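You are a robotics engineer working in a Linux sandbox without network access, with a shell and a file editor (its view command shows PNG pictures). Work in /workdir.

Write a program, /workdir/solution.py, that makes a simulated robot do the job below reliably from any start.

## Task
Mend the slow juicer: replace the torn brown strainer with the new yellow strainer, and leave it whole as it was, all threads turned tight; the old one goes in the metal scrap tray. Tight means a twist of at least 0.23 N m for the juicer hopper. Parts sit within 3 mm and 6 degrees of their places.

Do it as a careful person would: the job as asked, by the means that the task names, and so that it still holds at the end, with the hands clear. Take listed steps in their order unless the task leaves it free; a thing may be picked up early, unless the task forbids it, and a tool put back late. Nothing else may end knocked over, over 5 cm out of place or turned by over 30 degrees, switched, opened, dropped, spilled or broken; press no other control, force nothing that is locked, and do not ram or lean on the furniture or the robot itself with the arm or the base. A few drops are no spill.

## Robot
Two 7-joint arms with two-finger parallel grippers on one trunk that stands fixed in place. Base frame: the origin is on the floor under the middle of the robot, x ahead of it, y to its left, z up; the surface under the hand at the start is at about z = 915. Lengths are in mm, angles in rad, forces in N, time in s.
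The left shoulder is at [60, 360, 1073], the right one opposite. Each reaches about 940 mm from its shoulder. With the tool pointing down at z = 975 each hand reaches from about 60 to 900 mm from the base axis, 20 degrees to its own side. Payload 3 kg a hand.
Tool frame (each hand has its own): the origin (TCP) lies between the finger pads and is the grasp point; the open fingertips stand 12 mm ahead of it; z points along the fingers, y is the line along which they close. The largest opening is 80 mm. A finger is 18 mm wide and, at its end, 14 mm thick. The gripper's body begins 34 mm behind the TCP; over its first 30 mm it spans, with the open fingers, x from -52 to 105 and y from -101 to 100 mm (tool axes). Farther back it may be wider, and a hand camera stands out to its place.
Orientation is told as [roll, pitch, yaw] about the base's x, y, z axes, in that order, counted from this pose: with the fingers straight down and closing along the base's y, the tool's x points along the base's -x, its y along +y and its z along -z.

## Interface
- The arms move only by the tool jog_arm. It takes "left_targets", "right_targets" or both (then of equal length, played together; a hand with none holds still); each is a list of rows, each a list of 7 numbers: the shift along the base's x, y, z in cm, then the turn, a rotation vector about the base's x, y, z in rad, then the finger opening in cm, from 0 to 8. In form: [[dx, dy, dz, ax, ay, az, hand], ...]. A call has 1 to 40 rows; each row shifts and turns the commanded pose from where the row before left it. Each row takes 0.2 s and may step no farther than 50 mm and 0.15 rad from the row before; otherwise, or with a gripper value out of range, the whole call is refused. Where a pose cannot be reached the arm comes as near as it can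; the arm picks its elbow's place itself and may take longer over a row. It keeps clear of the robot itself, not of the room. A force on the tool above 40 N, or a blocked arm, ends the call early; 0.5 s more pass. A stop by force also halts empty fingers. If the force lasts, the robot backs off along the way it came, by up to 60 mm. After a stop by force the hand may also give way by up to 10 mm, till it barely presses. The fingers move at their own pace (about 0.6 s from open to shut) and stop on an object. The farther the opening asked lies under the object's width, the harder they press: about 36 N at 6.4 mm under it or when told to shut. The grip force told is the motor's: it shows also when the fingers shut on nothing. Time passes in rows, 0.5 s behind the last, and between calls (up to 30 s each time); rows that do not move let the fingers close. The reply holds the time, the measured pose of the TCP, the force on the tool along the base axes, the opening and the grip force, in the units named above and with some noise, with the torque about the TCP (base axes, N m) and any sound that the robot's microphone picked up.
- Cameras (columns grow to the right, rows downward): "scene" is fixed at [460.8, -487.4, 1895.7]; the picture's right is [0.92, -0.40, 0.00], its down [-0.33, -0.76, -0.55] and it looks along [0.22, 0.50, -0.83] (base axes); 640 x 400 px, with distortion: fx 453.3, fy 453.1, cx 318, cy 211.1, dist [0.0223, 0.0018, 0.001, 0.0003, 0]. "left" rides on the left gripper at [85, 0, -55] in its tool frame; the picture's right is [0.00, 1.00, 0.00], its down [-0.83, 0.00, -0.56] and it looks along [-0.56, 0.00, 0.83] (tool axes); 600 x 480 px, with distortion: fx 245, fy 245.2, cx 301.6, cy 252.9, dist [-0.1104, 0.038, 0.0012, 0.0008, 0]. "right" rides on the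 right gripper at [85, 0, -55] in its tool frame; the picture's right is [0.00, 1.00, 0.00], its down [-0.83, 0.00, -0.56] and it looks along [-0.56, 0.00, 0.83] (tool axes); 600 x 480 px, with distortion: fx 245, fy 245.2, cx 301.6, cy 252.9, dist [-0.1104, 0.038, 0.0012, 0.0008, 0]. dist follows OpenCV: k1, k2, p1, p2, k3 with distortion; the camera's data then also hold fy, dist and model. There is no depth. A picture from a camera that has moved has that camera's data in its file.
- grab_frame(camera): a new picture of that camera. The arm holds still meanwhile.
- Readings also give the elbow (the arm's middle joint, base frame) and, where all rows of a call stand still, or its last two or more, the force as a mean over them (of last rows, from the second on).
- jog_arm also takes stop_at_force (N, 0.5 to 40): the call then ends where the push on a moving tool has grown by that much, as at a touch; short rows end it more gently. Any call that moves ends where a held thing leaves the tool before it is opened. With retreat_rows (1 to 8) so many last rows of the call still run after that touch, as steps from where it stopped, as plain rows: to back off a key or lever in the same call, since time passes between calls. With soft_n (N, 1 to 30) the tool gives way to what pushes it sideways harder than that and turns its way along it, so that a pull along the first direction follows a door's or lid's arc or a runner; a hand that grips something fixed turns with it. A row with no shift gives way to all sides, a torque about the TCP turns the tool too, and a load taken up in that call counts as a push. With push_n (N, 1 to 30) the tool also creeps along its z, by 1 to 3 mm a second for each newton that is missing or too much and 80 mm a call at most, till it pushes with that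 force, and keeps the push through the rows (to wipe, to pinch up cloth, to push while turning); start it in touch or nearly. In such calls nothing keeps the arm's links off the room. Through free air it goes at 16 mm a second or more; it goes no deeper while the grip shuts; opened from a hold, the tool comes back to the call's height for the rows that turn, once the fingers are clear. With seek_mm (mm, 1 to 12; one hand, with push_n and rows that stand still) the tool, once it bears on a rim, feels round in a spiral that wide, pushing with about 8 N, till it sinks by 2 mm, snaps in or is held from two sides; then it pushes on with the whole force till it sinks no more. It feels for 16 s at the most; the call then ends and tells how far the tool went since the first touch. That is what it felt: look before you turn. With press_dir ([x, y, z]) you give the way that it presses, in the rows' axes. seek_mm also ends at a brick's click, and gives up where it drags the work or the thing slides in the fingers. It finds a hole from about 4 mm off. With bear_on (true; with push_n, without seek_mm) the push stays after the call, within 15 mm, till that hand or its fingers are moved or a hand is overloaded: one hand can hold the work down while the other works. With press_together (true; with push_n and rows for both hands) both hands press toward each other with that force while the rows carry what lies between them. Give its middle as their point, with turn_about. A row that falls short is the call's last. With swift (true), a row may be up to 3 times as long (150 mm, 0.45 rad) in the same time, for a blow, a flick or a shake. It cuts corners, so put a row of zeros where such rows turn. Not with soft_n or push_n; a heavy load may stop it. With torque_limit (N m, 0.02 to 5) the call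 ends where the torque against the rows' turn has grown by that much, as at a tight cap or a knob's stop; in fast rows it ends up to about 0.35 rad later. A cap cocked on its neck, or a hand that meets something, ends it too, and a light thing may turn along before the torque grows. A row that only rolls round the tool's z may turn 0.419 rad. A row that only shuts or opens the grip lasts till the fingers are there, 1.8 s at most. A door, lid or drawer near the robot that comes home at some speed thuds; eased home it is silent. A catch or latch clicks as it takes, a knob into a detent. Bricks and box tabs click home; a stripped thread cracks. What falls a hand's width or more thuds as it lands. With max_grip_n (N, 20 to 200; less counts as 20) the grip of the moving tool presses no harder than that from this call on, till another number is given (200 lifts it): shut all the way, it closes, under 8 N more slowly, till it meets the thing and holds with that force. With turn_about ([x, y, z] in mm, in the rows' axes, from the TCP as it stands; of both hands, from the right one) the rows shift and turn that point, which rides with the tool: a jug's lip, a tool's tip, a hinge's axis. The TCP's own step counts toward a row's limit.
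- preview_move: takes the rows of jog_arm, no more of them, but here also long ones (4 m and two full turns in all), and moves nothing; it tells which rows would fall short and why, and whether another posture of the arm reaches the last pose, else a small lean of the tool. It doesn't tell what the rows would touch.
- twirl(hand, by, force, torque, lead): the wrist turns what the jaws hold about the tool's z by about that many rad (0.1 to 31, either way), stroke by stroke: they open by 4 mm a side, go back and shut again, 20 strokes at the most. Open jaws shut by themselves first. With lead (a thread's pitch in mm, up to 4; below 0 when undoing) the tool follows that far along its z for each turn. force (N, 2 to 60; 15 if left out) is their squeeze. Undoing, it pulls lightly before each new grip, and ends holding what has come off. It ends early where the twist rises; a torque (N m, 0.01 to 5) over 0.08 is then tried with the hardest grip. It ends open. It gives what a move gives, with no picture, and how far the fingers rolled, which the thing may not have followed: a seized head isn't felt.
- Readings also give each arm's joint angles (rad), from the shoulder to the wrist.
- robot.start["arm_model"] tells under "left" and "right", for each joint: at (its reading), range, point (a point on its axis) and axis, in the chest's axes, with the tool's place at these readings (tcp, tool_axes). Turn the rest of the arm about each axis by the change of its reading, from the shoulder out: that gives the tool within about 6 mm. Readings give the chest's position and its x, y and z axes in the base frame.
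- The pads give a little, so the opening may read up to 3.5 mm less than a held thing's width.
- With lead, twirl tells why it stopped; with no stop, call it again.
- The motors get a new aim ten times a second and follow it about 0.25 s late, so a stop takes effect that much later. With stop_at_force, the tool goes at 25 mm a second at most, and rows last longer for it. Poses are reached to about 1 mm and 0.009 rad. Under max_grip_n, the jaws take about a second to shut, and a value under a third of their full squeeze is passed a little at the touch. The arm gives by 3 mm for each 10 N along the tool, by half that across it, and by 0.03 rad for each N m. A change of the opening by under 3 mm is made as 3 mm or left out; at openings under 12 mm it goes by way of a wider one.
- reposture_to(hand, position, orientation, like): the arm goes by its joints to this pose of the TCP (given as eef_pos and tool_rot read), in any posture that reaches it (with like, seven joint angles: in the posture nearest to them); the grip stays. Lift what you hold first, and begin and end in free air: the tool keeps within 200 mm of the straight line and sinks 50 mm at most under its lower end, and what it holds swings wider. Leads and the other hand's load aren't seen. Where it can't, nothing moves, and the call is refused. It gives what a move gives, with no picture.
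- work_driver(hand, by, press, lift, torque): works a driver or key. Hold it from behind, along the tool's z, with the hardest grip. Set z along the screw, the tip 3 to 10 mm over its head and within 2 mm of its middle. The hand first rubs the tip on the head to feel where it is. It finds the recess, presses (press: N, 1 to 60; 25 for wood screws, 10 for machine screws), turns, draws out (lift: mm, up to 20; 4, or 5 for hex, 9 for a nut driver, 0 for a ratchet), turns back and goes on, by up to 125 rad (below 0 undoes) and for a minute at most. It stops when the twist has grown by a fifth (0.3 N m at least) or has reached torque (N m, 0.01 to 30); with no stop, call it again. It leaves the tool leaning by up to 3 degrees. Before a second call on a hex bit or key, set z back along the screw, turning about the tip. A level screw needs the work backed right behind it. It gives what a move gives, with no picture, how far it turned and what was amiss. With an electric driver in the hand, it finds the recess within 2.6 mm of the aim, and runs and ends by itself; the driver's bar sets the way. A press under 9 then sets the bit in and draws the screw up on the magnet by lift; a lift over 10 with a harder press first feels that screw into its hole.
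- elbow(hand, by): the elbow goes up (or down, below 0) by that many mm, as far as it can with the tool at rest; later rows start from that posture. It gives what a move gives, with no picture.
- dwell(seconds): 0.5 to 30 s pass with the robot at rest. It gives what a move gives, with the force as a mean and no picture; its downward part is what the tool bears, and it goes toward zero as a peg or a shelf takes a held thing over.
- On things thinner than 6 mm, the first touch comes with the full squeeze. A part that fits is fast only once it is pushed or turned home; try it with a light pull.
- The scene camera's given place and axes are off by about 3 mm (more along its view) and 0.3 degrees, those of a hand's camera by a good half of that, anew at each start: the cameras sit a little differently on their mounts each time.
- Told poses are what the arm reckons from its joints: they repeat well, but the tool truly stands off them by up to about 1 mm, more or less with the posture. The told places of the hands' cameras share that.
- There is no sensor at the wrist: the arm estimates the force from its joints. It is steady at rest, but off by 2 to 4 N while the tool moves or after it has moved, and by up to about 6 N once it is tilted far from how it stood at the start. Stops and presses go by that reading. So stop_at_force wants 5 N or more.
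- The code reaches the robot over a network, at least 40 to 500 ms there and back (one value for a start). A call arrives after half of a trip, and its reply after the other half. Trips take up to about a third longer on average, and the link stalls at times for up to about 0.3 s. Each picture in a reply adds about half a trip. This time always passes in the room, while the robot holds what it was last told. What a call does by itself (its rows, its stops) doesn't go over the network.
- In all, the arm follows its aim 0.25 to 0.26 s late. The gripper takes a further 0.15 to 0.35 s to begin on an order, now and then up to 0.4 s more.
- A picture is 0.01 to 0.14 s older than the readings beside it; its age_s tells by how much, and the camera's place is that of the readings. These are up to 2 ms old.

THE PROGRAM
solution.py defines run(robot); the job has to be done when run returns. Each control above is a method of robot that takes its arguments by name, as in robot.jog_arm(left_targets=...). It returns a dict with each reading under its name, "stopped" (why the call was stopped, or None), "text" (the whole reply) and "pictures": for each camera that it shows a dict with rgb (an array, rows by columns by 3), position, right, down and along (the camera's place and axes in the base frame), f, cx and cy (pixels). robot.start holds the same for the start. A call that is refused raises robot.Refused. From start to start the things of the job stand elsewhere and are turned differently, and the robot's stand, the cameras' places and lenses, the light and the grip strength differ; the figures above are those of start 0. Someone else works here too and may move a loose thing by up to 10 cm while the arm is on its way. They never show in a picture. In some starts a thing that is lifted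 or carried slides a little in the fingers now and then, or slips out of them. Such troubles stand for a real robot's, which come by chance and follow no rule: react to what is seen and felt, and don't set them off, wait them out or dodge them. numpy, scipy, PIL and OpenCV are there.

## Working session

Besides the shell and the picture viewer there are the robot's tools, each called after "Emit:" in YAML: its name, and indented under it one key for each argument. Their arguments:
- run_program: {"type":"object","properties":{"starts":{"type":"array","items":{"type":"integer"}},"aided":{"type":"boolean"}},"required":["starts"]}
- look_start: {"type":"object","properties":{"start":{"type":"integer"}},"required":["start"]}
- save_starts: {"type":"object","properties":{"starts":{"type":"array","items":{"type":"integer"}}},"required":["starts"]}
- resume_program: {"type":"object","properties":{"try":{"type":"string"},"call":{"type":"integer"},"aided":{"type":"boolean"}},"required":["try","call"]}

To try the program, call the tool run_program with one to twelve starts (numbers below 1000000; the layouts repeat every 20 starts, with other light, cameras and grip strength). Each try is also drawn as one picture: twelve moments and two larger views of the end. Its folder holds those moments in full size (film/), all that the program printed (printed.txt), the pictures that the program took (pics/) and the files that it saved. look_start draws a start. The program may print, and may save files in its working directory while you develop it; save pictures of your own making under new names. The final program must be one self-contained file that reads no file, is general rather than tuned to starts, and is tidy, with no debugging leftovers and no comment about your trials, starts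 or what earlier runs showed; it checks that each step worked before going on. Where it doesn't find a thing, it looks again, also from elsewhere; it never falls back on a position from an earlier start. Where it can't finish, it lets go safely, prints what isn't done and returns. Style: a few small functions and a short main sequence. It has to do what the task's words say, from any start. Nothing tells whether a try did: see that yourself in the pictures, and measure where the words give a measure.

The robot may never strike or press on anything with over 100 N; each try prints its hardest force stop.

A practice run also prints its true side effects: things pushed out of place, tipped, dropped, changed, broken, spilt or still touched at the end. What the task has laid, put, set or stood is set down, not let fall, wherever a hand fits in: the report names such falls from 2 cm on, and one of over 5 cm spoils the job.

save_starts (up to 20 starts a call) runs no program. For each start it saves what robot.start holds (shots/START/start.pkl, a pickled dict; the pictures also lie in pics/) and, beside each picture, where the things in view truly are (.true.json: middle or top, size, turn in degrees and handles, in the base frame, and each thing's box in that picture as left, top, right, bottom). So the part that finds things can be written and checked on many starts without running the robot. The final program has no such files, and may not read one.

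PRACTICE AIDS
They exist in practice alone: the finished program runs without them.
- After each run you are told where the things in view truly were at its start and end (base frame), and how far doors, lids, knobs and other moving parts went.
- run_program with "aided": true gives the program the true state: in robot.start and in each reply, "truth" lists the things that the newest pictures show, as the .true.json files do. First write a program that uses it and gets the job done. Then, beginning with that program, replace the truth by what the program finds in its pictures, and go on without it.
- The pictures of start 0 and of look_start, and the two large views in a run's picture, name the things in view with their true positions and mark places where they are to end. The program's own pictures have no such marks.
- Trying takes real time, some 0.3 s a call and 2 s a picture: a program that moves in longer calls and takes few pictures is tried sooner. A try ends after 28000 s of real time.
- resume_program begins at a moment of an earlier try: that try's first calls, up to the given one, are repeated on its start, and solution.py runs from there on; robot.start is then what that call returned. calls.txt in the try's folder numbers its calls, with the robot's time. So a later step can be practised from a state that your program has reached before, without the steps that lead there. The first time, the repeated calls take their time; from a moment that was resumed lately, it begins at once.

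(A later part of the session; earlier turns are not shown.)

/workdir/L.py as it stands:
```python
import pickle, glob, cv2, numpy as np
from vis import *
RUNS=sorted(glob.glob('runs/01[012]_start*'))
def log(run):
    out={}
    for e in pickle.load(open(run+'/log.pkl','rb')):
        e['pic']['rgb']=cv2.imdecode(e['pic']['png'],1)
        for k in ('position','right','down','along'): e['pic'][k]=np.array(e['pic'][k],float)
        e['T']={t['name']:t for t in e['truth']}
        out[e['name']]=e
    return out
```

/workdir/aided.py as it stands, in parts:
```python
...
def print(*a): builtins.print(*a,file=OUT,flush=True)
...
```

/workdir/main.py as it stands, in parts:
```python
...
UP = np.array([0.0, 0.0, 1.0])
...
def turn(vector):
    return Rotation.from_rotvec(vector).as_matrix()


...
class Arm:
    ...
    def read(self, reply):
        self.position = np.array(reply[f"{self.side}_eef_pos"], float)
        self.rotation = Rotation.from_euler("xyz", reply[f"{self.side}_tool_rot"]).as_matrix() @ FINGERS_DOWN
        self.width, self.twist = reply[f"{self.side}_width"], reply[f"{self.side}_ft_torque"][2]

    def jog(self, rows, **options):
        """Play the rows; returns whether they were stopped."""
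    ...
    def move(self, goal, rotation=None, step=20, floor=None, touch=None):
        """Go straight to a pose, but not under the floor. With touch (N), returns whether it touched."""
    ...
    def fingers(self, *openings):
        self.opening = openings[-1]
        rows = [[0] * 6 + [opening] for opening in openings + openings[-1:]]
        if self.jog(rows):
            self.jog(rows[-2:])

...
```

```bash
cd /workdir; cut -c1-220 runs/017_start7/out.txt | tail -42
```

```text
> pick left pusher [ 656.1   34.2 1220. ]
  20 l2 t=43.5 p=[634.8, 46.1, 1256.4] r=[0.0, -0.007, -1.902] F=[-0.3, 0.2, -1.0] Tz=0.11 w=50.0  
  21 l12 t=46.5 p=[643.3, 40.8, 1263.3] r=[0.002, -0.094, -0.496] F=[-0.8, 0.0, 0.2] Tz=0.03 w=50.0  
  22 l1 t=47.4 p=[643.1, 41.1, 1263.6] r=[0.002, -0.095, -0.499] F=[0.1, 0.1, -0.4] Tz=0.02 w=50.0  
  PIC 6
  FIT PLUG 0.54 [ 656.9   34.  1219.3] [ 0. -0.] err [-0.1 -0.  -0.7]
  24 l2 t=48.9 p=[657.2, 33.7, 1241.3] r=[-0.005, -0.103, -0.497] F=[-0.3, 1.1, 1.4] Tz=-0.08 w=50.0  
  25 l7 t=51.0 p=[657.2, 34.2, 1215.0] r=[-0.004, -0.105, -0.497] F=[-1.9, 0.1, 2.8] Tz=-0.03 w=50.0  
  26 l2 t=52.4 p=[657.2, 34.1, 1214.9] r=[-0.004, -0.105, -0.497] F=[-1.7, 0.1, 2.9] Tz=-0.02 w=24.1  
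  27 l13 t=55.8 p=[657.2, 33.7, 1274.7] r=[-0.005, -0.105, -0.497] F=[-1.4, -0.1, -1.5] Tz=-0.16 w=24.1  
> set_down left [750. 506. 915.]
  28 l1 t=56.7 p=[657.2, 33.8, 1288.5] r=[-0.005, -0.105, -0.497] F=[0.5, -0.1, -1.8] Tz=-0.15 w=24.1  
  29 l28 t=63.0 p=[749.7, 507.1, 1116.2] r=[0.004, -0.101, 0.201] F=[-2.5, -1.6, -2.5] Tz=-0.02 w=24.1  
  30 l5 t=64.6 p=[749.6, 506.5, 1018.4] r=[-0.009, -0.105, 0.211] F=[0.3, 0.8, 3.2] Tz=0.03 w=24.1  
  31 l14 t=67.8 p=[750.2, 506.2, 990.1] r=[-0.009, -0.103, 0.211] F=[-0.3, 2.0, 1.4] Tz=-0.03 w=24.1 STOP in row 13 (left hand): the force on the tool changed by as much as was asked; the commanded pose now lies on the r
  32 l2 t=69.5 p=[750.2, 506.2, 990.1] r=[-0.009, -0.103, 0.211] F=[-0.4, 2.0, 1.2] Tz=-0.05 w=50.2  
  33 l3 t=70.8 p=[750.1, 506.0, 1035.3] r=[-0.009, -0.105, 0.211] F=[-1.1, -1.3, -2.4] Tz=-0.01 w=50.2  
> pick left hopper [ 656.1   34.2 1195. ]
  34 l2 t=72.2 p=[750.0, 506.0, 1035.2] r=[-0.009, -0.103, 0.211] F=[-1.1, -0.6, -1.9] Tz=0.03 w=80.0  
  35 l1 t=73.1 p=[750.1, 506.3, 1051.0] r=[-0.009, -0.103, 0.211] F=[0.6, 0.8, -0.2] Tz=-0.03 w=80.0  
  36 l26 t=79.0 p=[643.6, 40.7, 1239.3] r=[0.0, 0.004, -0.496] F=[-0.4, 0.0, 0.3] Tz=-0.07 w=80.0  
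  37 l1 t=79.9 p=[643.4, 40.5, 1239.2] r=[0.0, 0.004, -0.496] F=[-0.1, 0.1, 2.0] Tz=-0.04 w=80.0  
  PIC 7
  FIT FUNNEL 0.79 [ 656.2   34.5 1194.5] [0.2 0.2] err [-1.   0.3  0. ]
  39 l2 t=81.6 p=[656.2, 34.8, 1216.4] r=[-0.009, 0.002, -0.504] F=[-1.5, -0.1, 0.6] Tz=-0.06 w=80.0  
  40 l10 t=84.3 p=[656.3, 34.0, 1177.4] r=[-0.009, 0.0, -0.504] F=[0.0, -1.2, 1.1] Tz=0.08 w=80.0  
  41 l2 t=86.3 p=[656.1, 33.7, 1177.4] r=[-0.009, 0.0, -0.504] F=[0.6, -3.5, 0.8] Tz=0.07 w=54.0  
  42 l16 t=90.2 p=[656.7, 33.5, 1179.7] r=[-0.007, 0.005, 1.295] F=[-0.9, -3.0, -1.6] Tz=-0.21 w=54.0  
  43 l4 t=91.6 p=[657.0, 34.9, 1195.7] r=[-0.009, -0.003, 1.295] F=[-1.6, -0.8, -1.5] Tz=-0.15 w=54.0  
> set_down left [814. 202. 915.]
  44 l1 t=92.5 p=[656.9, 35.1, 1213.7] r=[-0.007, -0.003, 1.293] F=[-0.3, 0.1, -2.5] Tz=-0.05 w=54.0  
  45 l16 t=95.0 p=[739.6, 124.6, 1214.0] r=[-0.007, -0.005, 0.492] F=[0.2, 1.1, -1.5] Tz=-0.14 w=54.0  
SETBACK set_down the left hand did not get where it was sent
> recover left hopper
> set_down left [814. 202. 915.]
  46 l12 t=95.9 p=[740.6, 126.5, 1213.7] r=[-0.007, -0.003, 0.475] F=[-1.8, -0.3, -1.4] Tz=-0.03 w=54.0  
SETBACK set_down the left hand did not get where it was sent
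> finish
> set_down left [814. 202. 915.]
  47 l12 t=96.7 p=[741.6, 128.9, 1212.9] r=[-0.005, -0.003, 0.457] F=[-0.1, 1.3, -3.5] Tz=0.01 w=54.0  
SETBACK set_down the left hand did not get where it was sent
END
```

```bash
cd /workdir; for s in 0 1 12; do echo == $s; grep -E "FIT|CAL|TWIST|TRAY|SETB|^> (pick|insert)" runs/017_start$s/out.txt | cut -c1-100 | tr '\n' ';' | sed 's/  */ /g; s/;> /\n> /g'; echo; done
```

```text
== 0
 TRAY 0.92 [ 566. -220. 943.]; FIT BASKET 0.93 [560.6 348.3 992.4] [3.3 0.3] err [-5.5 0.1 -3.5]; FIT WHOLE_LID 0.72 [ 599.8 88.6 1193.6] [ 0. -0.] err [-5.2 -0.4 -0.9]; FIT WHOLE_LID 0.71 [ 601.4 86.9 1194.1] [ 0. -0.] err [-3.6 -2.1 -0.4]; FIT WHOLE_LID 0.69 [ 602.3 90. 1194. ] [ 0. -0.] err [-2.7 1. -0.5]; FIT WHOLE_LID 0.70 [ 605.4 89.2 1193.7] [ 0. -0.] err [ 0.4 0.2 -0.8]; CAL [-2. -1.3 -1.1] [603.6 87.8 0. ]
> pick left pusher [ 603.6 87.8 1220. ]; FIT PLUG 0.53 [ 604.3 87.6 1219.7] [ 0. -0.] err [-0.7 -1.4 -0.3]
> pick left hopper [ 603.6 87.8 1195. ]; FIT FUNNEL 0.78 [ 603.6 88. 1194.6] [ 0.3 -0.1] err [-1.6 -1. 0.1]
> pick left auger [ 603.6 87.8 1128. ]; FIT SCREW 0.53 [ 603.9 87.2 1128. ] [ 0. -0.] err [-1.1 -0.8 0. ]; FIT BASKET 0.82 [ 604.7 90.9 1111.9] [-0.1 0.2] err [-0.3 2.8 -6.1]; FIT BASKET 0.78 [ 608.3 89.5 1111.8] [ 0.5 -0.1] err [ 3. 1.5 -6.2]; FIT BASKET 0.60 [ 603.1 84.9 1116.2] [ 1.8 -1.9] err [-3. -1.9 -1.8]; CAL [ 2.5 2.4 -4.7] [603.8 88.6 0. ]
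> pick right torn strainer [ 603.8 88.6 1118. ]; FIT BASKET 0.70 [ 604.6 89.7 1116.1] [ 0.4 -0. ] err [-0.7 1.8 -1.9]; FIT BASKET 0.82 [ 565.4 -218.8 1116.1] [0.3 0.1] err [ 1.2 1.2 -0.9]; TRAY 0.63 [ 567. -216. 943.]; FIT BASKET 0.88 [ 566.6 -215.5 988.8] [ 1. -0.] err [ 0. 1.5 -2.2]; TRAY 0.69 [ 566. -214. 943.]
> pick left new strainer [603.8 88.6 0. ]; FIT BASKET 0.86 [562.8 346.8 996.1] [-0.1 -0.1] err [-1.1 -1.1 0.1]
> insert left; FIT BASKET 0.83 [ 602.7 88.6 1209.9] [ 0. -0.3] err [-1.3 -1.3 -0.1]; FIT BASKET 0.81 [ 603.3 87.8 1118.1] [ 0.5 -0. ] err [-2. -1.2 0.1]
> pick left auger [603.8 88.6 0. ]; FIT SCREW 0.68 [793.2 251.1 987. ] [ 0. -0.] err [-0.8 0.1 -0. ]
> insert left; FIT SCREW 0.56 [ 603.5 87.8 1128. ] [ 0. -0.] err [-1.5 -1.2 0. ]
> pick left hopper [603.8 88.6 0. ]; FIT FUNNEL 0.79 [798.5 388.6 999.7] [ 0.3 -0.1] err [-1.7 -1.3 0.2]
> insert left; FIT FUNNEL 0.80 [ 603.8 89.4 1231.2] [0. 0.2] err [-1.2 -1.8 0.7]; TWIST -0.16 -73.0; TWIST 0.17 -73.0; TWIST 0.17 -73.0; TWIST 0.10 -73.0; TWIST 0.59 -73.0; FIT FUNNEL 0.80 [ 603.6 87.8 1194.7] [ 0.3 -0.2] err [-1.6 -1.1 0.2]
> pick left pusher [603.8 88.6 0. ]; FIT PLUG 0.48 [777.8 533.1 994.8] [0. 0.] err [-1.2 -1.9 -0.2]
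> insert left; FIT PLUG 0.52 [ 604.1 87.9 1291.2] [ 0.2 -0.2] err [-1.1 -0.9 0.2]; FIT FUNNEL 0.59 [ 603.3 88.3 1195. ] [ 0. -0.] err [-1.7 -0.7 0.5]; FIT PLUG 0.54 [ 603.7 87. 1219.8] [-0. -0.] err [-1.3 -2. -0.2];
== 1
 TRAY 0.92 [ 500. -166. 943.]; FIT BASKET 0.95 [462.8 359.1 991.5] [ -0.6 -15.2] err [-10.8 5.7 -1.2]; FIT WHOLE_LID 0.69 [ 552.7 111.8 1192.2] [0. 0.] err [-1.3 -1.2 -2.3]; FIT WHOLE_LID 0.70 [ 553.6 111.9 1191.6] [-0. 0.] err [-0.4 -1.1 -2.9]; FIT WHOLE_LID 0.72 [ 552.7 112.6 1192. ] [0. 0.] err [-1.3 -0.4 -2.5]; FIT WHOLE_LID 0.74 [ 553.5 113.3 1191.7] [ 0. -0.] err [-0.5 0.3 -2.8]; CAL [-0.7 0.4 -3.3] [553.6 112.6 0. ]
> pick left pusher [ 553.6 112.6 1220. ]; FIT PLUG 0.53 [ 554.4 112.3 1219.8] [ 0. -0.] err [ 0.4 -0.7 -0.2]
> pick left hopper [ 553.6 112.6 1195. ]; FIT FUNNEL 0.80 [ 553.7 112.8 1195. ] [0.2 0.1] err [-0.4 -0.3 0.5]
> pick left auger [ 553.6 112.6 1128. ]; FIT SCREW 0.56 [ 553.8 112.4 1128. ] [ 0. -0.] err [0.8 0.4 0. ]; FIT BASKET 0.84 [ 555.9 111.7 1118.4] [ 0. -0.1] err [ 2.9 -1.3 0.4]; FIT BASKET 0.78 [ 553. 111.4 1118.2] [-0.1 -0.1] err [ 0.1 -1.5 0.2]; FIT BASKET 0.79 [ 552.5 114.5 1118.3] [0. 0.] err [-0.5 1.5 0.3]; CAL [-2.3 0.3 0.3] [554.4 113.3 0. ]
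> pick right torn strainer [ 554.4 113.3 1118. ]; FIT BASKET 0.78 [ 554.5 113.2 1117.9] [-0. -0.] err [ 1.6 0.3 -0.1]; FIT BASKET 0.82 [ 499.6 -166.2 1115.2] [-0.5 0.3] err [1. 0.6 0.2]; TRAY 0.63 [ 504. -165. 943.]; FIT BASKET 0.85 [ 505.3 -163.5 990.1] [0.3 0.6] err [ 1.2 0.1 -0.9]; TRAY 0.75 [ 502. -164. 943.]
> pick left new strainer [554.4 113.3 0. ]; FIT BASKET 0.93 [463.6 362.6 992.6] [-16.6 0.9] err [-0. -0.9 0.2]; FIT BASKET 0.90 [463.2 363. 992.6] [-16.5 0.8] err [-0.4 -0.5 0.2]
> insert left; FIT BASKET 0.85 [ 555.1 113.2 1210. ] [-0.2 -0.2] err [ 0.3 -0.7 0. ]; FIT BASKET 0.81 [ 554.5 112.5 1117.9] [0.4 0. ] err [ 0.3 -0.5 -0.1]
> pick left auger [554.4 113.3 0. ]; FIT SCREW 0.54 [796.7 325.5 987. ] [-0. 0.] err [-0.3 0.5 0. ]
> insert left; FIT SCREW 0.52 [ 554. 113.2 1128. ] [-0. -0.] err [-0. 0.2 0. ]
> pick left hopper [554.4 113.3 0. ]; FIT FUNNEL 0.80 [ 789.9 465. 1000. ] [0.1 0.2] err [-0.2 -1.2 0.5]
> insert left; FIT FUNNEL 0.80 [ 554.5 113.2 1232.2] [-0.1 -0.1] err [-0.5 -0.8 0.7]; TWIST 0.17 -91.0; TWIST 0.30 -91.0; TWIST 0.28 -91.0; TWIST 0.32 -91.0; TWIST 0.58 -91.0; FIT FUNNEL 0.81 [ 554.3 114.5 1195.1] [0.2 0.1] err [ 0.1 -0.6 0.6]
> pick left pusher [554.4 113.3 0. ]; FIT PLUG 0.63 [694.4 572.9 994.8] [0. 0.] err [ 1.4 -0.1 -0.2]
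> insert left; FIT PLUG 0.63 [ 554.3 112.9 1293.1] [ 0.5 -0.3] err [ 0.9 -0.9 -0.9]; FIT FUNNEL 0.61 [ 554. 114.3 1195. ] [0. 0.] err [-0. -0.7 0.5]; FIT PLUG 0.53 [ 554.7 114.5 1219.7] [ 0. -0.] err [ 0.7 -0.5 -0.3];
== 12
 TRAY 0.93 [ 536. -182. 943.]; FIT BASKET 0.89 [540.6 234.1 992.8] [ -2.1 -14.5] err [-0. 0.2 1. ]; FIT WHOLE_LID 0.69 [ 576.7 40.1 1193.8] [0. 0.] err [ 0.7 -1.9 -0.7]; FIT WHOLE_LID 0.74 [ 575.9 40.9 1194.6] [0. 0.] err [-0.1 -1.1 0.1]; FIT WHOLE_LID 0.67 [ 575.6 42.2 1194.5] [0. 0.] err [-0.5 0.2 0. ]; FIT WHOLE_LID 0.64 [ 576.8 42.8 1194.6] [ 0. -0.] err [0.8 0.8 0.1]; CAL [-1.1 0.1 -0.4] [576.5 41.8 0. ]
> pick left pusher [ 576.5 41.8 1220. ]; FIT PLUG 0.56 [ 577.3 41.4 1219.6] [ 0. -0.] err [ 1.3 -0.6 -0.4]
> pick left hopper [ 576.5 41.8 1195. ]; FIT FUNNEL 0.77 [ 576.9 42.2 1195. ] [0.1 0.2] err [0.8 0. 0.5]
> pick left auger [ 576.5 41.8 1128. ]; FIT SCREW 0.60 [ 576.5 42.1 1128. ] [-0. -0.] err [0.5 0.1 0. ]; FIT BASKET 0.84 [ 575.2 43.8 1112.4] [-0.1 0. ] err [-0.7 1.8 -5.6]; FIT BASKET 0.81 [ 577.2 45.4 1112.7] [ 0.1 -0.1] err [ 1.1 3.4 -5.3]; FIT BASKET 0.79 [ 578.6 43.5 1112.8] [-0. -0.1] err [ 2.6 1.6 -5.2]; CAL [ 1.2 -1.3 -5.4] [576.9 43.4 0. ]
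> pick right torn strainer [ 576.9 43.4 1118. ]; FIT BASKET 0.74 [ 576.9 43.6 1117.9] [ 0. -0.1] err [ 0.9 1.6 -0.1]; FIT BASKET 0.85 [ 534.9 -180.1 1115.3] [ 0.1 -0. ] err [0.8 0.9 0.3]; TRAY 0.66 [ 537. -183. 943.]; FIT BASKET 0.88 [ 537.6 -181.2 990.3] [0.3 0.1] err [ 0.4 0.7 -0.7]; TRAY 0.78 [ 536. -182. 943.]
> pick left new strainer [576.9 43.4 0. ]; FIT BASKET 0.80 [543.1 234.3 991.9] [ 0.2 -13.2] err [ 1. -0.4 -0.1]; FIT BASKET 0.81 [543.3 234.2 992. ] [ 0.1 -13.2] err [ 1.3 -0.6 -0. ]
> insert left; FIT BASKET 0.82 [ 577.3 44.8 1209.9] [ 0.1 -0.2] err [ 0.2 -0.1 -0.1]; FIT BASKET 0.82 [ 576.7 42.6 1118. ] [0.3 0.1] err [-0.5 -0.5 0. ]
> pick left auger [576.9 43.4 0. ]; FIT SCREW 0.63 [787.1 217.7 987. ] [-0. -0.] err [ 1.1 -0.3 0. ]
> insert left; FIT SCREW 0.63 [ 576.5 42.5 1128. ] [ 0. -0.] err [-0.5 -0.5 0. ]
> pick left hopper [576.9 43.4 0. ]; FIT FUNNEL 0.80 [798.1 357.9 999.9] [-0. 0.2] err [ 0.1 -1.3 0.4]
> insert left; FIT FUNNEL 0.79 [ 576.8 43.1 1230.6] [-0.4 0.2] err [ 0.1 -1. 0.1]; TWIST 0.06 -98.0; TWIST 0.12 -98.0; TWIST 0.30 -98.0; TWIST 0.12 -99.0; TWIST 0.09 -100.0; TWIST 0.24 -102.0; TWIST 0.49 -104.0; FIT FUNNEL 0.77 [ 576.5 45.9 1195.1] [0.1 0.2] err [ 0.4 -0.3 0.6]
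> pick left pusher [576.9 43.4 0. ]; FIT PLUG 0.65 [745.8 493.7 994.6] [0. 0.] err [ 0.8 -0.3 -0.4]
> insert left; FIT PLUG 0.61 [ 576.8 44. 1293.2] [0.5 0.1] err [ 0.5 -1.1 -0.8]; FIT FUNNEL 0.56 [ 576. 45.6 1195. ] [0. 0.] err [ 0. -0.5 0.5]; FIT PLUG 0.55 [ 577.5 45.7 1219.4] [ 0. -0.] err [ 1.5 -1.3 -0.6];
```

```bash
cd /workdir; for s in 12 0; do echo == $s; awk '/> pick left hopper/{n++} n==2' runs/017_start$s/out.txt | awk '/> pick left pusher/{exit} 1' | sed -n '/> insert/,$p' | cut -c1-125 | sed 's/STOP.*/STOP/' ; done; ls runs | tr '\n' ' '; grep -n "twirl" *.py | head
```

```text
== 12
> insert left
  157 l6 t=301.1 p=[798.6, 357.9, 1107.7] r=[-0.003, 0.002, -0.005] F=[1.6, 0.0, -2.2] Tz=0.03 w=53.7  
  158 l20 t=305.9 p=[576.9, 43.9, 1213.6] r=[0.005, 0.005, -0.552] F=[1.2, 0.2, -1.0] Tz=-0.06 w=53.7  
  159 l14 t=309.4 p=[577.1, 43.9, 1213.3] r=[-0.007, 0.003, 1.047] F=[0.7, -0.6, -1.8] Tz=-0.02 w=53.7  
  160 l1 t=310.3 p=[577.1, 43.9, 1213.5] r=[-0.007, 0.003, 1.045] F=[0.5, -0.6, -1.7] Tz=-0.01 w=53.7  
  PIC 23
  FIT FUNNEL 0.79 [ 576.8   43.1 1230.6] [-0.4  0.2] err [ 0.1 -1.   0.1]
  162 l3 t=312.2 p=[576.7, 44.0, 1202.3] r=[0.004, 0.005, 1.054] F=[1.1, -0.4, -1.5] Tz=-0.01 w=53.7  
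  163 l1 t=313.3 p=[576.9, 44.5, 1195.5] r=[0.0, -0.002, 1.054] F=[0.1, -0.9, -1.2] Tz=-0.07 w=53.7  
  164 l9 t=315.7 p=[576.5, 43.0, 1180.5] r=[0.0, -0.005, 1.054] F=[0.2, -3.5, -0.3] Tz=0.07 w=53.7 STOP
> tighten left
> steady_twist
  165 l0 t=316.9 p=[576.5, 42.9, 1180.5] r=[0.0, -0.005, 1.053] F=[0.1, -3.6, -0.4] Tz=0.07 w=53.7  
  166 l0 t=318.1 p=[576.5, 42.9, 1180.5] r=[0.0, -0.004, 1.053] F=[0.1, -3.3, -0.3] Tz=0.07 w=53.7  
  167 l0 t=319.4 p=[576.5, 42.9, 1180.5] r=[0.0, -0.004, 1.053] F=[0.1, -3.5, -0.2] Tz=0.06 w=53.7  
  168 l0 t=320.6 p=[576.4, 42.9, 1180.5] r=[0.0, -0.004, 1.053] F=[-0.1, -3.5, -0.4] Tz=0.05 w=53.7  
  TWIST 0.06 -98.0
  169 l12 t=323.7 p=[576.8, 42.1, 1178.8] r=[-0.003, -0.003, -0.341] F=[0.9, -4.8, -0.4] Tz=0.18 w=53.7  
> steady_twist
  170 l0 t=325.0 p=[576.8, 42.2, 1178.9] r=[-0.003, -0.002, -0.341] F=[1.0, -4.6, -0.5] Tz=0.13 w=53.7  
  171 l0 t=326.2 p=[576.8, 42.2, 1178.9] r=[-0.003, -0.002, -0.341] F=[1.0, -4.6, -0.5] Tz=0.13 w=53.7  
  172 l0 t=327.4 p=[576.8, 42.2, 1178.9] r=[-0.003, -0.002, -0.341] F=[1.0, -4.6, -0.6] Tz=0.12 w=53.7  
  173 l0 t=328.7 p=[576.8, 42.2, 1178.9] r=[-0.003, 0.0, -0.342] F=[1.1, -4.6, -0.6] Tz=0.12 w=53.7  
  TWIST 0.12 -98.0
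  174 l1 t=329.6 p=[576.8, 42.1, 1178.8] r=[-0.003, 0.0, -0.412] F=[1.5, -5.7, 0.2] Tz=0.31 w=53.7  
> steady_twist
  175 l0 t=330.9 p=[576.7, 42.2, 1178.8] r=[-0.003, 0.0, -0.412] F=[1.4, -5.7, 0.4] Tz=0.31 w=53.7  
  176 l0 t=332.1 p=[576.7, 42.2, 1178.8] r=[-0.003, 0.002, -0.414] F=[1.4, -5.8, 0.3] Tz=0.31 w=53.7  
  177 l0 t=333.3 p=[576.7, 42.2, 1178.8] r=[-0.003, 0.002, -0.414] F=[1.5, -5.6, 0.3] Tz=0.29 w=53.7  
  178 l0 t=334.6 p=[576.7, 42.2, 1178.8] r=[-0.003, 0.002, -0.414] F=[1.4, -5.7, 0.4] Tz=0.29 w=53.7  
  TWIST 0.30 -98.0
  179 l1 t=335.5 p=[576.3, 42.1, 1178.8] r=[-0.004, 0.0, -0.479] F=[1.1, -6.0, -0.1] Tz=0.25 w=53.7  
> steady_twist
  180 l0 t=336.7 p=[576.3, 42.1, 1178.8] r=[-0.004, -0.002, -0.479] F=[1.4, -5.9, -0.1] Tz=0.26 w=53.7  
  181 l0 t=338.0 p=[575.9, 42.0, 1178.7] r=[-0.002, -0.002, -0.491] F=[-2.7, -5.9, -0.3] Tz=0.08 w=53.7  
  182 l0 t=339.2 p=[575.9, 42.0, 1178.7] r=[-0.002, 0.0, -0.491] F=[-2.6, -6.0, -0.3] Tz=0.08 w=53.7  
  183 l0 t=340.4 p=[575.9, 42.1, 1178.7] r=[-0.002, 0.0, -0.491] F=[-2.5, -5.8, -0.3] Tz=0.07 w=53.7  
  TWIST 0.12 -99.0
  184 l1 t=341.4 p=[575.6, 42.1, 1178.4] r=[-0.002, 0.002, -0.557] F=[-4.1, -2.8, 0.8] Tz=0.15 w=53.7  
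> steady_twist
  185 l0 t=342.6 p=[575.5, 42.1, 1178.4] r=[0.0, 0.0, -0.559] F=[-2.5, -2.5, 0.9] Tz=0.11 w=53.7  
  186 l0 t=343.8 p=[575.5, 42.1, 1178.4] r=[0.0, 0.0, -0.559] F=[-2.6, -2.3, 1.0] Tz=0.09 w=53.7  
  187 l0 t=345.1 p=[575.5, 42.1, 1178.4] r=[0.0, 0.0, -0.559] F=[-2.6, -2.4, 0.9] Tz=0.09 w=53.7  
  188 l0 t=346.3 p=[575.5, 42.1, 1178.4] r=[0.0, 0.0, -0.559] F=[-2.6, -2.4, 0.9] Tz=0.08 w=53.7  
  TWIST 0.09 -100.0
  189 l1 t=347.2 p=[575.6, 43.2, 1178.7] r=[-0.001, 0.0, -0.616] F=[-2.6, -0.7, 0.1] Tz=0.15 w=53.4  
> steady_twist
  190 l0 t=348.5 p=[575.7, 43.2, 1178.7] r=[-0.001, 0.0, -0.616] F=[-3.7, -0.7, 0.1] Tz=0.25 w=53.4  
  191 l0 t=349.7 p=[575.7, 43.2, 1178.7] r=[-0.002, 0.0, -0.618] F=[-3.6, -0.7, 0.0] Tz=0.25 w=53.4  
  192 l0 t=350.9 p=[575.7, 43.2, 1178.7] r=[-0.002, 0.0, -0.618] F=[-3.5, -0.5, 0.0] Tz=0.23 w=53.4  
  193 l0 t=352.2 p=[575.7, 43.2, 1178.7] r=[-0.002, 0.0, -0.618] F=[-3.5, -0.6, -0.1] Tz=0.22 w=53.4  
  TWIST 0.24 -102.0
  194 l1 t=353.1 p=[576.9, 44.9, 1178.5] r=[-0.002, -0.002, -0.679] F=[-1.5, 0.5, -0.7] Tz=0.45 w=53.4  
> steady_twist
  195 l0 t=354.4 p=[576.9, 44.9, 1178.5] r=[-0.002, 0.0, -0.679] F=[-1.7, 1.4, -1.0] Tz=0.51 w=53.4  
  196 l0 t=355.6 p=[576.9, 44.9, 1178.5] r=[-0.002, 0.0, -0.681] F=[-1.6, 1.6, -1.0] Tz=0.5 w=53.4  
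  197 l0 t=356.8 p=[576.9, 44.9, 1178.5] r=[-0.002, 0.0, -0.681] F=[-1.6, 1.6, -1.1] Tz=0.47 w=53.4  
  198 l0 t=358.1 p=[576.9, 44.9, 1178.5] r=[-0.002, 0.0, -0.681] F=[-1.4, 1.5, -1.1] Tz=0.48 w=53.4  
  TWIST 0.49 -104.0
  199 l1 t=359.0 p=[576.9, 44.7, 1178.4] r=[-0.002, 0.0, -0.75] F=[-0.5, -0.4, -1.4] Tz=0.6 w=53.4  
  200 l2 t=360.5 p=[576.9, 44.7, 1178.4] r=[-0.002, 0.0, -0.768] F=[0.8, -0.2, -0.3] Tz=0.02 w=79.9  
  201 l4 t=362.1 p=[576.8, 43.6, 1238.1] r=[-0.002, 0.0, -0.768] F=[0.7, -0.4, -0.8] Tz=0.0 w=79.9  
  202 l2 t=363.2 p=[564.1, 51.4, 1239.1] r=[0.005, -0.003, -0.548] F=[0.0, -0.2, -0.7] Tz=-0.01 w=79.9  
  203 l1 t=364.1 p=[564.2, 51.4, 1239.1] r=[0.005, -0.003, -0.55] F=[0.0, -0.3, -0.7] Tz=-0.01 w=79.9  
  PIC 24
  FIT FUNNEL 0.77 [ 576.5   45.9 1195.1] [0.1 0.2] err [ 0.4 -0.3  0.6]
== 0
> insert left
  158 l6 t=274.3 p=[798.6, 388.7, 1108.0] r=[0.0, 0.005, 0.036] F=[1.3, -1.0, -1.3] Tz=0.04 w=53.6  
  159 l19 t=278.7 p=[605.7, 88.1, 1214.3] r=[0.003, 0.002, -0.464] F=[2.7, 0.6, 0.7] Tz=-0.12 w=53.6  
  160 l14 t=282.1 p=[603.4, 89.6, 1214.0] r=[-0.003, 0.007, 1.14] F=[2.0, 0.6, 0.3] Tz=0.06 w=53.6  
  161 l1 t=282.8 p=[604.2, 89.5, 1213.8] r=[-0.004, 0.003, 1.138] F=[2.0, -1.0, -0.5] Tz=0.03 w=53.6  
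  PIC 22
  FIT FUNNEL 0.80 [ 603.8   89.4 1231.2] [0.  0.2] err [-1.2 -1.8  0.7]
  163 l3 t=284.2 p=[603.8, 88.3, 1202.6] r=[-0.004, 0.003, 1.138] F=[1.4, 0.3, 1.0] Tz=-0.09 w=53.6  
  164 l1 t=285.0 p=[604.1, 89.6, 1195.0] r=[-0.002, -0.005, 1.138] F=[0.9, 0.1, 0.6] Tz=0.04 w=53.6  
  165 l1 t=285.8 p=[604.6, 88.0, 1195.6] r=[-0.002, -0.004, 1.138] F=[0.5, -0.9, 0.7] Tz=0.04 w=53.6  
  166 l1 t=286.6 p=[603.6, 88.4, 1195.4] r=[-0.003, -0.004, 1.138] F=[2.4, -0.3, 1.0] Tz=-0.04 w=53.6  
  167 l9 t=288.8 p=[604.1, 87.8, 1180.5] r=[0.002, -0.007, 1.138] F=[1.0, 0.2, 2.2] Tz=-0.17 w=53.4 STOP
> tighten left
> steady_twist
  168 l0 t=289.8 p=[604.0, 87.9, 1180.5] r=[0.002, -0.007, 1.138] F=[3.3, -2.5, 2.1] Tz=-0.15 w=53.4  
  169 l0 t=290.9 p=[604.0, 87.9, 1180.5] r=[0.002, -0.007, 1.138] F=[3.4, -2.5, 2.1] Tz=-0.16 w=53.4  
  170 l0 t=291.9 p=[604.0, 87.9, 1180.5] r=[0.002, -0.007, 1.138] F=[3.2, -2.5, 2.1] Tz=-0.16 w=53.4  
  171 l0 t=293.0 p=[604.0, 87.9, 1180.5] r=[0.002, -0.007, 1.138] F=[3.2, -2.5, 2.1] Tz=-0.17 w=53.4  
  TWIST -0.16 -73.0
  172 l12 t=296.1 p=[603.7, 88.7, 1178.7] r=[-0.002, -0.007, -0.255] F=[2.3, 0.7, 1.4] Tz=0.2 w=53.4  
> steady_twist
  173 l0 t=297.1 p=[603.7, 88.7, 1178.7] r=[-0.002, -0.007, -0.257] F=[2.3, 0.5, 1.7] Tz=0.21 w=53.4  
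  174 l0 t=298.2 p=[603.7, 88.7, 1178.7] r=[-0.002, -0.007, -0.257] F=[2.2, 0.5, 1.7] Tz=0.16 w=53.4  
  175 l0 t=299.3 p=[603.7, 88.7, 1178.7] r=[-0.002, -0.007, -0.258] F=[2.3, 0.5, 1.8] Tz=0.15 w=53.4  
  176 l0 t=300.3 p=[603.7, 88.7, 1178.7] r=[-0.002, -0.007, -0.258] F=[2.3, 0.6, 1.7] Tz=0.15 w=53.4  
  TWIST 0.17 -73.0
  177 l1 t=301.1 p=[603.7, 88.8, 1178.6] r=[-0.002, -0.007, -0.33] F=[1.0, -1.3, 1.0] Tz=0.16 w=53.4  
> steady_twist
  178 l0 t=302.2 p=[603.7, 88.8, 1178.6] r=[-0.002, -0.007, -0.33] F=[1.1, -0.9, 0.9] Tz=0.18 w=53.4  
  179 l0 t=303.2 p=[603.7, 88.8, 1178.6] r=[-0.002, -0.007, -0.33] F=[1.2, -0.8, 1.0] Tz=0.16 w=53.4  
  180 l0 t=304.3 p=[603.7, 88.8, 1178.6] r=[-0.002, -0.007, -0.33] F=[1.1, -0.8, 0.9] Tz=0.18 w=53.4  
  181 l0 t=305.4 p=[603.7, 88.8, 1178.6] r=[-0.002, -0.007, -0.33] F=[1.1, -0.8, 0.9] Tz=0.16 w=53.4  
  TWIST 0.17 -73.0
  182 l1 t=306.1 p=[603.7, 88.8, 1178.5] r=[-0.002, -0.007, -0.398] F=[3.3, 1.0, 0.7] Tz=0.13 w=53.4  
> steady_twist
  183 l0 t=307.2 p=[603.7, 88.8, 1178.5] r=[-0.002, -0.007, -0.4] F=[3.3, 1.1, 0.8] Tz=0.13 w=53.4  
  184 l0 t=308.2 p=[603.7, 88.8, 1178.5] r=[-0.002, -0.007, -0.4] F=[3.3, 1.0, 0.8] Tz=0.09 w=53.4  
  185 l0 t=309.3 p=[603.7, 88.8, 1178.5] r=[-0.002, -0.007, -0.4] F=[3.4, 1.0, 0.7] Tz=0.07 w=53.4  
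  186 l0 t=310.4 p=[603.7, 88.8, 1178.5] r=[-0.002, -0.007, -0.4] F=[3.4, 1.1, 0.8] Tz=0.1 w=53.4  
  TWIST 0.10 -73.0
  187 l1 t=311.1 p=[603.8, 88.9, 1178.5] r=[-0.002, -0.007, -0.455] F=[0.9, -2.3, 0.9] Tz=0.52 w=53.4  
> steady_twist
  188 l0 t=312.2 p=[603.8, 88.9, 1178.5] r=[-0.002, -0.007, -0.455] F=[0.8, -2.2, 0.9] Tz=0.61 w=53.4  
  189 l0 t=313.3 p=[603.8, 88.9, 1178.5] r=[-0.002, -0.007, -0.455] F=[0.9, -2.2, 1.0] Tz=0.6 w=53.4  
  190 l0 t=314.3 p=[603.8, 88.9, 1178.5] r=[-0.002, -0.007, -0.455] F=[1.0, -2.1, 0.9] Tz=0.59 w=53.4  
  191 l0 t=315.4 p=[603.8, 88.9, 1178.5] r=[-0.002, -0.007, -0.457] F=[0.9, -2.1, 1.1] Tz=0.56 w=53.4  
  TWIST 0.59 -73.0
  192 l1 t=316.2 p=[603.8, 89.2, 1178.5] r=[-0.003, -0.007, -0.529] F=[3.5, -1.0, 0.0] Tz=0.75 w=53.4  
  193 l2 t=317.5 p=[603.4, 88.3, 1178.5] r=[-0.003, -0.007, -0.537] F=[2.3, -0.3, -0.7] Tz=0.13 w=80.0  
  194 l4 t=318.9 p=[604.0, 88.5, 1238.4] r=[-0.003, -0.007, -0.537] F=[1.7, -2.0, 0.4] Tz=-0.07 w=80.0  
  195 l1 t=319.7 p=[590.8, 95.7, 1238.3] r=[-0.004, -0.001, -0.467] F=[2.6, -1.2, 2.7] Tz=-0.23 w=80.0  
  196 l1 t=320.4 p=[590.7, 95.6, 1238.6] r=[-0.004, -0.001, -0.469] F=[1.2, -0.1, 1.6] Tz=-0.3 w=80.0  
  PIC 23
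  FIT FUNNEL 0.80 [ 603.6   87.8 1194.7] [ 0.3 -0.2] err [-1.6 -1.1  0.2]
002_start0 003_start0 004_start0 005_start0 006_start0 007_start0 008_start0 009_start3 009_start4 009_start5 009_start7 010_start3 010_start7 011_start1 011_start12 011_start17 011_start2 011_start25 011_start8 012_start20 012_start24 012_start26 012_start30 012_start31 012_start34 012_start35 012_start38 013_start26 014_start26 015_start26 016_start26 017_start0 017_start1 017_start12 017_start7 
```

```bash
cd /workdir; python - <<'E'
from L import *
for r in RUNS:
    try: g=log(r)
    except Exception as e: print(r,e); continue
    out=[]
    last={}
    for k,e in g.items():
        last.update(e['T'])
    first=None
    T=last
    print(r,[ (n.split()[-1],T[n].get('yaw')) for n in ('slow juicer','juicer hopper','juicer auger','juicer pusher') if n in T])
E
grep -n -A22 "def tighten" aided.py | head -50
```

```text
runs/010_start3 [('juicer', -116.0), ('hopper', -85.0), ('auger', -115.0), ('pusher', -112.0)]
runs/010_start7 [('juicer', -157.0), ('hopper', -53.0), ('auger', -135.0), ('pusher', -116.0)]
runs/011_start1 [('juicer', -97.0), ('hopper', -67.0), ('auger', -90.0), ('pusher', -90.0)]
runs/011_start12 [('juicer', -103.0), ('hopper', -72.0), ('auger', -97.0), ('pusher', -98.0)]
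runs/011_start17 [('juicer', -132.0), ('hopper', -102.0), ('auger', -133.0), ('pusher', -126.0)]
runs/011_start2 [('juicer', -97.0), ('hopper', -68.0), ('auger', -93.0), ('pusher', -93.0)]
runs/011_start25 [('juicer', -89.0), ('hopper', -59.0), ('auger', -83.0), ('pusher', -82.0)]
runs/011_start8 [('juicer', -80.0), ('hopper', -50.0), ('auger', -82.0), ('pusher', -73.0)]
runs/012_start20 [('juicer', -80.0), ('hopper', -50.0), ('auger', -79.0), ('pusher', -72.0)]
runs/012_start24 [('juicer', -75.0), ('hopper', -45.0), ('auger', -71.0), ('pusher', -71.0)]
runs/012_start26 [('juicer', -90.0), ('hopper', -60.0), ('auger', -94.0), ('pusher', -90.0)]
runs/012_start30 [('juicer', -95.0), ('hopper', 12.0), ('auger', -100.0), ('pusher', -55.0)]
runs/012_start31 [('juicer', -95.0), ('hopper', -65.0), ('auger', -95.0), ('pusher', -90.0)]
runs/012_start34 [('juicer', -86.0), ('hopper', -55.0), ('auger', -87.0), ('pusher', -83.0)]
runs/012_start35 [('juicer', -74.0), ('hopper', -45.0), ('auger', -74.0), ('pusher', -68.0)]
runs/012_start38 [('juicer', -98.0), ('hopper', 6.0), ('auger', -79.0), ('pusher', -58.0)]
```

View /workdir/runs/017_start12/film.png

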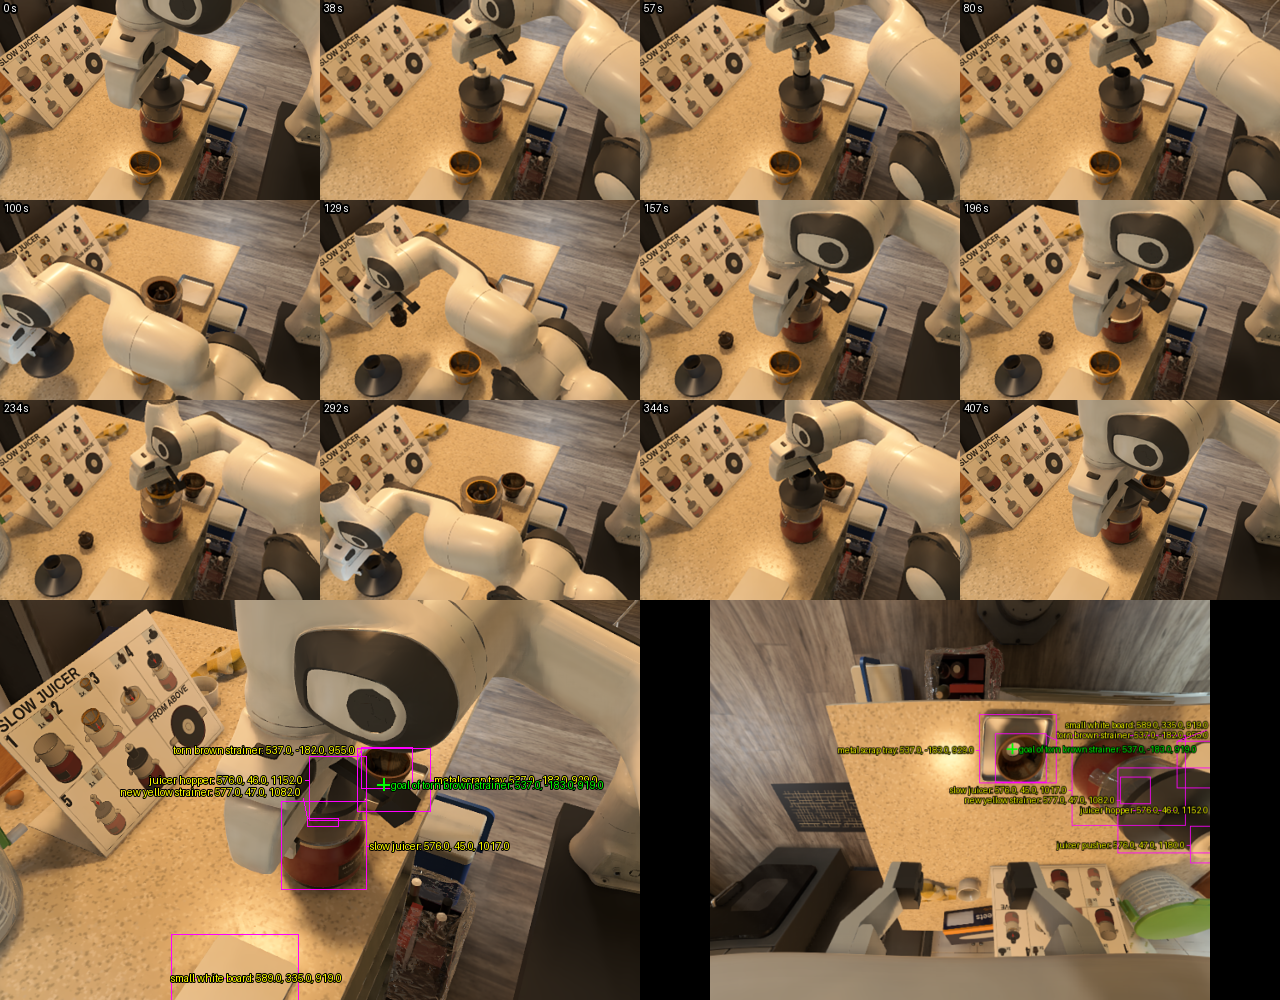

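```bash
cd /workdir; sed -n 160,166p runs/017_start12/calls.txt | cut -c1-150; sed -n 165,168p runs/017_start0/calls.txt | cut -c1-150
cat > exp_tail.py <<'E'

def run(robot):
    class S:
        start=robot.start; Refused=robot.Refused
        def __getattr__(s,n):
            def f(**k):
                r=getattr(robot,n)(**k); s.last=r; return r
            return f
    R=S(); arm=Arm(R,'left'); arm.opening=0
    def say(tag):
        r=R.last; T={t['name']:t for t in r.get('truth') or []}
        ex=[l for l in r['text'].split('\n') if not l.startswith(('time','left','right','chest','stopped','stops so'))]
        print(tag,r['left_eef_pos'],r['left_tool_rot'][2],r['left_wrist_force'],r['left_ft_torque'][2],T.get('slow juicer',{}).get('yaw'),ex or '')
    arm.move(arm.position-PUSH*UP); say('push')
    for k in range(4):
        arm.move(arm.position-0.55*UP,turn(-0.35*UP)@arm.rotation); say('free')
    for k in range(10):
        arm.move(arm.position,turn(-0.05*UP)@arm.rotation); say('step')
    arm.fingers(8); arm.move(arm.position+40*UP); say('end')
PUSH=3.5
E
cat main.py exp_tail.py > solution.py
```

```text
160 310.3 s jog_arm
161 310.6 s grab_frame
162 312.2 s jog_arm
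163 313.3 s jog_arm
164 315.7 s jog_arm
165 316.9 s dwell
166 318.1 s dwell
165 285.8 s jog_arm
166 286.6 s jog_arm
167 288.8 s jog_arm
168 289.8 s dwell
```

Emit:
resume_program:
  try: "runs/017_start12"
  call: 164
  aided: true

```text
start 12: the program ran to its end; ended at 335 s after 17 calls; force stops 0; side effects: none; picture: runs/018_start12/film.png
truly, at the start (base frame, mm): slow juicer middle [576.0, 41.0, 1017.0], turned -98.0 degrees; new yellow strainer middle [542.0, 243.0, 957.0], turned -180.0 degrees; juicer pusher middle [576.0, 42.0, 1180.0], turned -98.0 degrees; juicer hopper middle [576.0, 42.0, 1152.0], turned -98.0 degrees; torn brown strainer middle [576.0, 42.0, 1082.0], turned -98.0 degrees; scrap tray top [537.0, -183.0, 919.0], turned -90.0 degrees
truly, at the end (base frame, mm): slow juicer middle [578.0, 44.0, 1017.0], turned -107.0 degrees; new yellow strainer middle [579.0, 45.0, 1082.0], turned -141.0 degrees; juicer pusher middle [745.0, 494.0, 955.0], turned -56.0 degrees; juicer hopper middle [579.0, 45.0, 1152.0], turned -104.0 degrees; torn brown strainer middle [537.0, -182.0, 955.0], turned -115.0 degrees; scrap tray top [537.0, -183.0, 919.0], turned -90.0 degrees; metal scrap tray middle [537.0, -183.0, 929.0], turned -90.0 degrees; small white board middle [589.0, 335.0, 919.0], turned -91.0 degrees
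truly, parts that move: hand coffee mill crank turns from 0 (shut) to 360 (open) degrees: 0 at the start, 0 to 0 on the way, 0 at the end; salad spinner lid turns from 0 (shut) to 100 (open) degrees: -0 at the start, -0 to -0 on the way, -0 at the end; salad spinner basket turns from 0 (shut) to 90 (open) degrees: 0 at the start, 0 to 0 on the way, 0 at the end; hand coffee mill grounds drawer slides from 0 (shut) to 75 (open) mm: 0 at the start, 0 to 0 on the way, 0 at the end; salad spinner crank turns from 0 (shut) to 360 (open) degrees: -0 at the start, -0 to -0 on the way, -0 at the end
push [576.5, 42.6, 1180.5] 1.052 [0.1, -3.2, 5.2] 0.07 -98.0 
free [576.7, 42.4, 1180.1] 0.703 [0.3, -2.1, 5.4] -0.03 -98.0 
free [576.9, 42.3, 1179.8] 0.352 [2.8, -5.7, 7.0] 0.03 -98.0 
free [576.9, 41.8, 1179.4] 0.005 [1.8, -3.8, 6.5] -0.08 -98.0 
free [577.2, 41.5, 1178.5] -0.339 [0.9, -3.9, 7.6] 0.01 -98.0 
step [577.2, 41.5, 1178.5] -0.389 [1.7, -3.4, 7.6] 0.14 -98.0 
step [577.0, 41.5, 1178.4] -0.441 [3.4, -5.4, 6.1] 0.23 -98.0 
step [577.0, 41.5, 1178.4] -0.489 [0.4, -6.3, 6.0] 0.18 -98.0 
step [577.1, 41.2, 1178.3] -0.536 [-0.8, -4.3, 6.5] 0.28 -98.0 
step [575.9, 42.0, 1178.4] -0.581 [-1.6, -2.8, 6.8] 0.62 -99.0 
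step [575.7, 43.4, 1178.5] -0.625 [-2.6, -1.4, 6.3] 0.54 -101.0 
step [576.3, 44.7, 1178.4] -0.674 [-1.2, -0.7, 5.7] 0.69 -103.0 
step [576.5, 45.0, 1178.3] -0.721 [-2.0, 3.2, 5.7] 0.41 -104.0 
step [577.7, 44.8, 1178.4] -0.771 [1.4, -0.4, 5.6] 0.67 -106.0 
step [577.3, 45.0, 1178.4] -0.825 [0.1, 0.5, 4.9] 0.53 -107.0 
end [577.0, 44.6, 1214.6] -0.841 [1.0, 0.1, -0.5] 0.04 -107.0
```

```bash
cd /workdir; sed -i 's/^PUSH=.*/PUSH=9/' exp_tail.py; cat main.py exp_tail.py > solution.py
```

```text
(no output)
```

Emit:
resume_program:
  try: "runs/017_start12"
  call: 164
  aided: true

```text
start 12: the program crashed; ended at 317 s after 1 calls; force stops 0; side effects: juicer hopper is still touched; picture: runs/019_start12/film.png
truly, at the start (base frame, mm): slow juicer middle [576.0, 41.0, 1017.0], turned -98.0 degrees; new yellow strainer middle [542.0, 243.0, 957.0], turned -180.0 degrees; juicer pusher middle [576.0, 42.0, 1180.0], turned -98.0 degrees; juicer hopper middle [576.0, 42.0, 1152.0], turned -98.0 degrees; torn brown strainer middle [576.0, 42.0, 1082.0], turned -98.0 degrees; scrap tray top [537.0, -183.0, 919.0], turned -90.0 degrees
truly, at the end (base frame, mm): slow juicer middle [576.0, 41.0, 1017.0], turned -98.0 degrees; new yellow strainer middle [577.0, 43.0, 1082.0], turned -132.0 degrees; juicer pusher middle [745.0, 494.0, 955.0], turned -56.0 degrees; juicer hopper middle [576.0, 42.0, 1154.0], turned -5.0 degrees; torn brown strainer middle [537.0, -182.0, 955.0], turned -115.0 degrees; scrap tray top [537.0, -183.0, 919.0], turned -90.0 degrees; metal scrap tray middle [537.0, -183.0, 929.0], turned -90.0 degrees; small white board middle [589.0, 335.0, 919.0], turned -91.0 degrees
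Traceback (most recent call last):
  File "solution.py", line 690, in run
    arm.move(arm.position-PUSH*UP); say('push')
    ~~~~~~~~^^^^^^^^^^^^^^^^^^^^^^
  File "solution.py", line 305, in move
    raise Setback(f"the {self.side} hand did not get where it was sent")
<run_path>.Setback: the left hand did not get where it was sent
```

```bash
cd /workdir; python - <<'E'
s=open('exp_tail.py').read()
a=s.index("    arm.move(arm.position-PUSH*UP)")
s=s[:a]+'''    o=dict(push_n=PUSH,press_dir=[0,0,-1])
    for k in range(4):
        arm.jog([[0,0,0,0,0,-0.35/3,0]]*3,**o); say('free')
    for k in range(10):
        arm.jog([[0,0,0,0,0,-0.05,0]],**o); say('step')
    arm.fingers(8); arm.move(arm.position+40*UP); say('end')
PUSH=20
'''
open('exp_tail.py','w').write(s)
E
cat main.py exp_tail.py > solution.py
```

```text
(no output)
```

Emit:
resume_program:
  try: "runs/017_start12"
  call: 164
  aided: true

```text
start 12: the program crashed; ended at 334 s after 16 calls; force stops 0; side effects: none; picture: runs/020_start12/film.png
truly, at the start (base frame, mm): slow juicer middle [576.0, 41.0, 1017.0], turned -98.0 degrees; new yellow strainer middle [542.0, 243.0, 957.0], turned -180.0 degrees; juicer pusher middle [576.0, 42.0, 1180.0], turned -98.0 degrees; juicer hopper middle [576.0, 42.0, 1152.0], turned -98.0 degrees; torn brown strainer middle [576.0, 42.0, 1082.0], turned -98.0 degrees; scrap tray top [537.0, -183.0, 919.0], turned -90.0 degrees
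truly, at the end (base frame, mm): slow juicer middle [576.0, 42.0, 1017.0], turned -99.0 degrees; new yellow strainer middle [577.0, 43.0, 1082.0], turned -133.0 degrees; juicer pusher middle [745.0, 494.0, 955.0], turned -56.0 degrees; juicer hopper middle [576.0, 43.0, 1152.0], turned -97.0 degrees; torn brown strainer middle [537.0, -182.0, 955.0], turned -115.0 degrees; scrap tray top [537.0, -183.0, 919.0], turned -90.0 degrees; metal scrap tray middle [537.0, -183.0, 929.0], turned -90.0 degrees; small white board middle [589.0, 335.0, 919.0], turned -91.0 degrees
free [576.7, 42.4, 1180.0] 0.701 [-0.1, -2.1, 17.9] 0.09 -98.0 
free [577.0, 42.4, 1179.4] 0.353 [1.7, -4.7, 17.1] 0.07 -98.0 
free [577.1, 42.0, 1179.0] 0.0 [1.3, -2.9, 18.5] 0.0 -98.0 
free [577.0, 41.5, 1178.4] -0.341 [3.9, -4.9, 18.6] 0.23 -98.0 
step [577.0, 41.4, 1178.3] -0.388 [3.1, -5.3, 18.1] 0.14 -98.0 
step [576.9, 41.4, 1178.3] -0.44 [4.0, -4.4, 18.7] 0.29 -98.0 
step [576.9, 41.3, 1178.2] -0.492 [3.9, -4.4, 16.9] 0.29 -98.0 
step [576.8, 41.4, 1178.0] -0.536 [2.8, -5.3, 18.7] 0.25 -98.0 
step [576.2, 41.6, 1177.3] -0.571 [-0.7, -4.5, 17.5] 0.8 -98.0 
step [576.1, 41.7, 1176.3] -0.625 [-0.4, -3.1, 16.3] 0.54 -99.0 
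step [576.1, 41.8, 1175.3] -0.677 [-2.4, -3.1, 15.5] 0.6 -99.0 
step [575.9, 42.0, 1174.5] -0.723 [-0.8, -4.9, 17.9] 0.77 -99.0 
step [575.6, 42.4, 1173.5] -0.778 [-3.2, -3.1, 15.6] 0.57 -99.0 
step [575.6, 42.4, 1172.6] -0.833 [-3.3, -2.9, 16.6] 0.46 -99.0 
Traceback (most recent call last):
  File "solution.py", line 695, in run
    arm.fingers(8); arm.move(arm.position+40*UP); say('end')
                    ~~~~~~~~^^^^^^^^^^^^^^^^^^^^
  File "solution.py", line 305, in move
    raise Setback(f"the {self.side} hand did not get where it was sent")
<run_path>.Setback: the left hand did not get where it was sent
```

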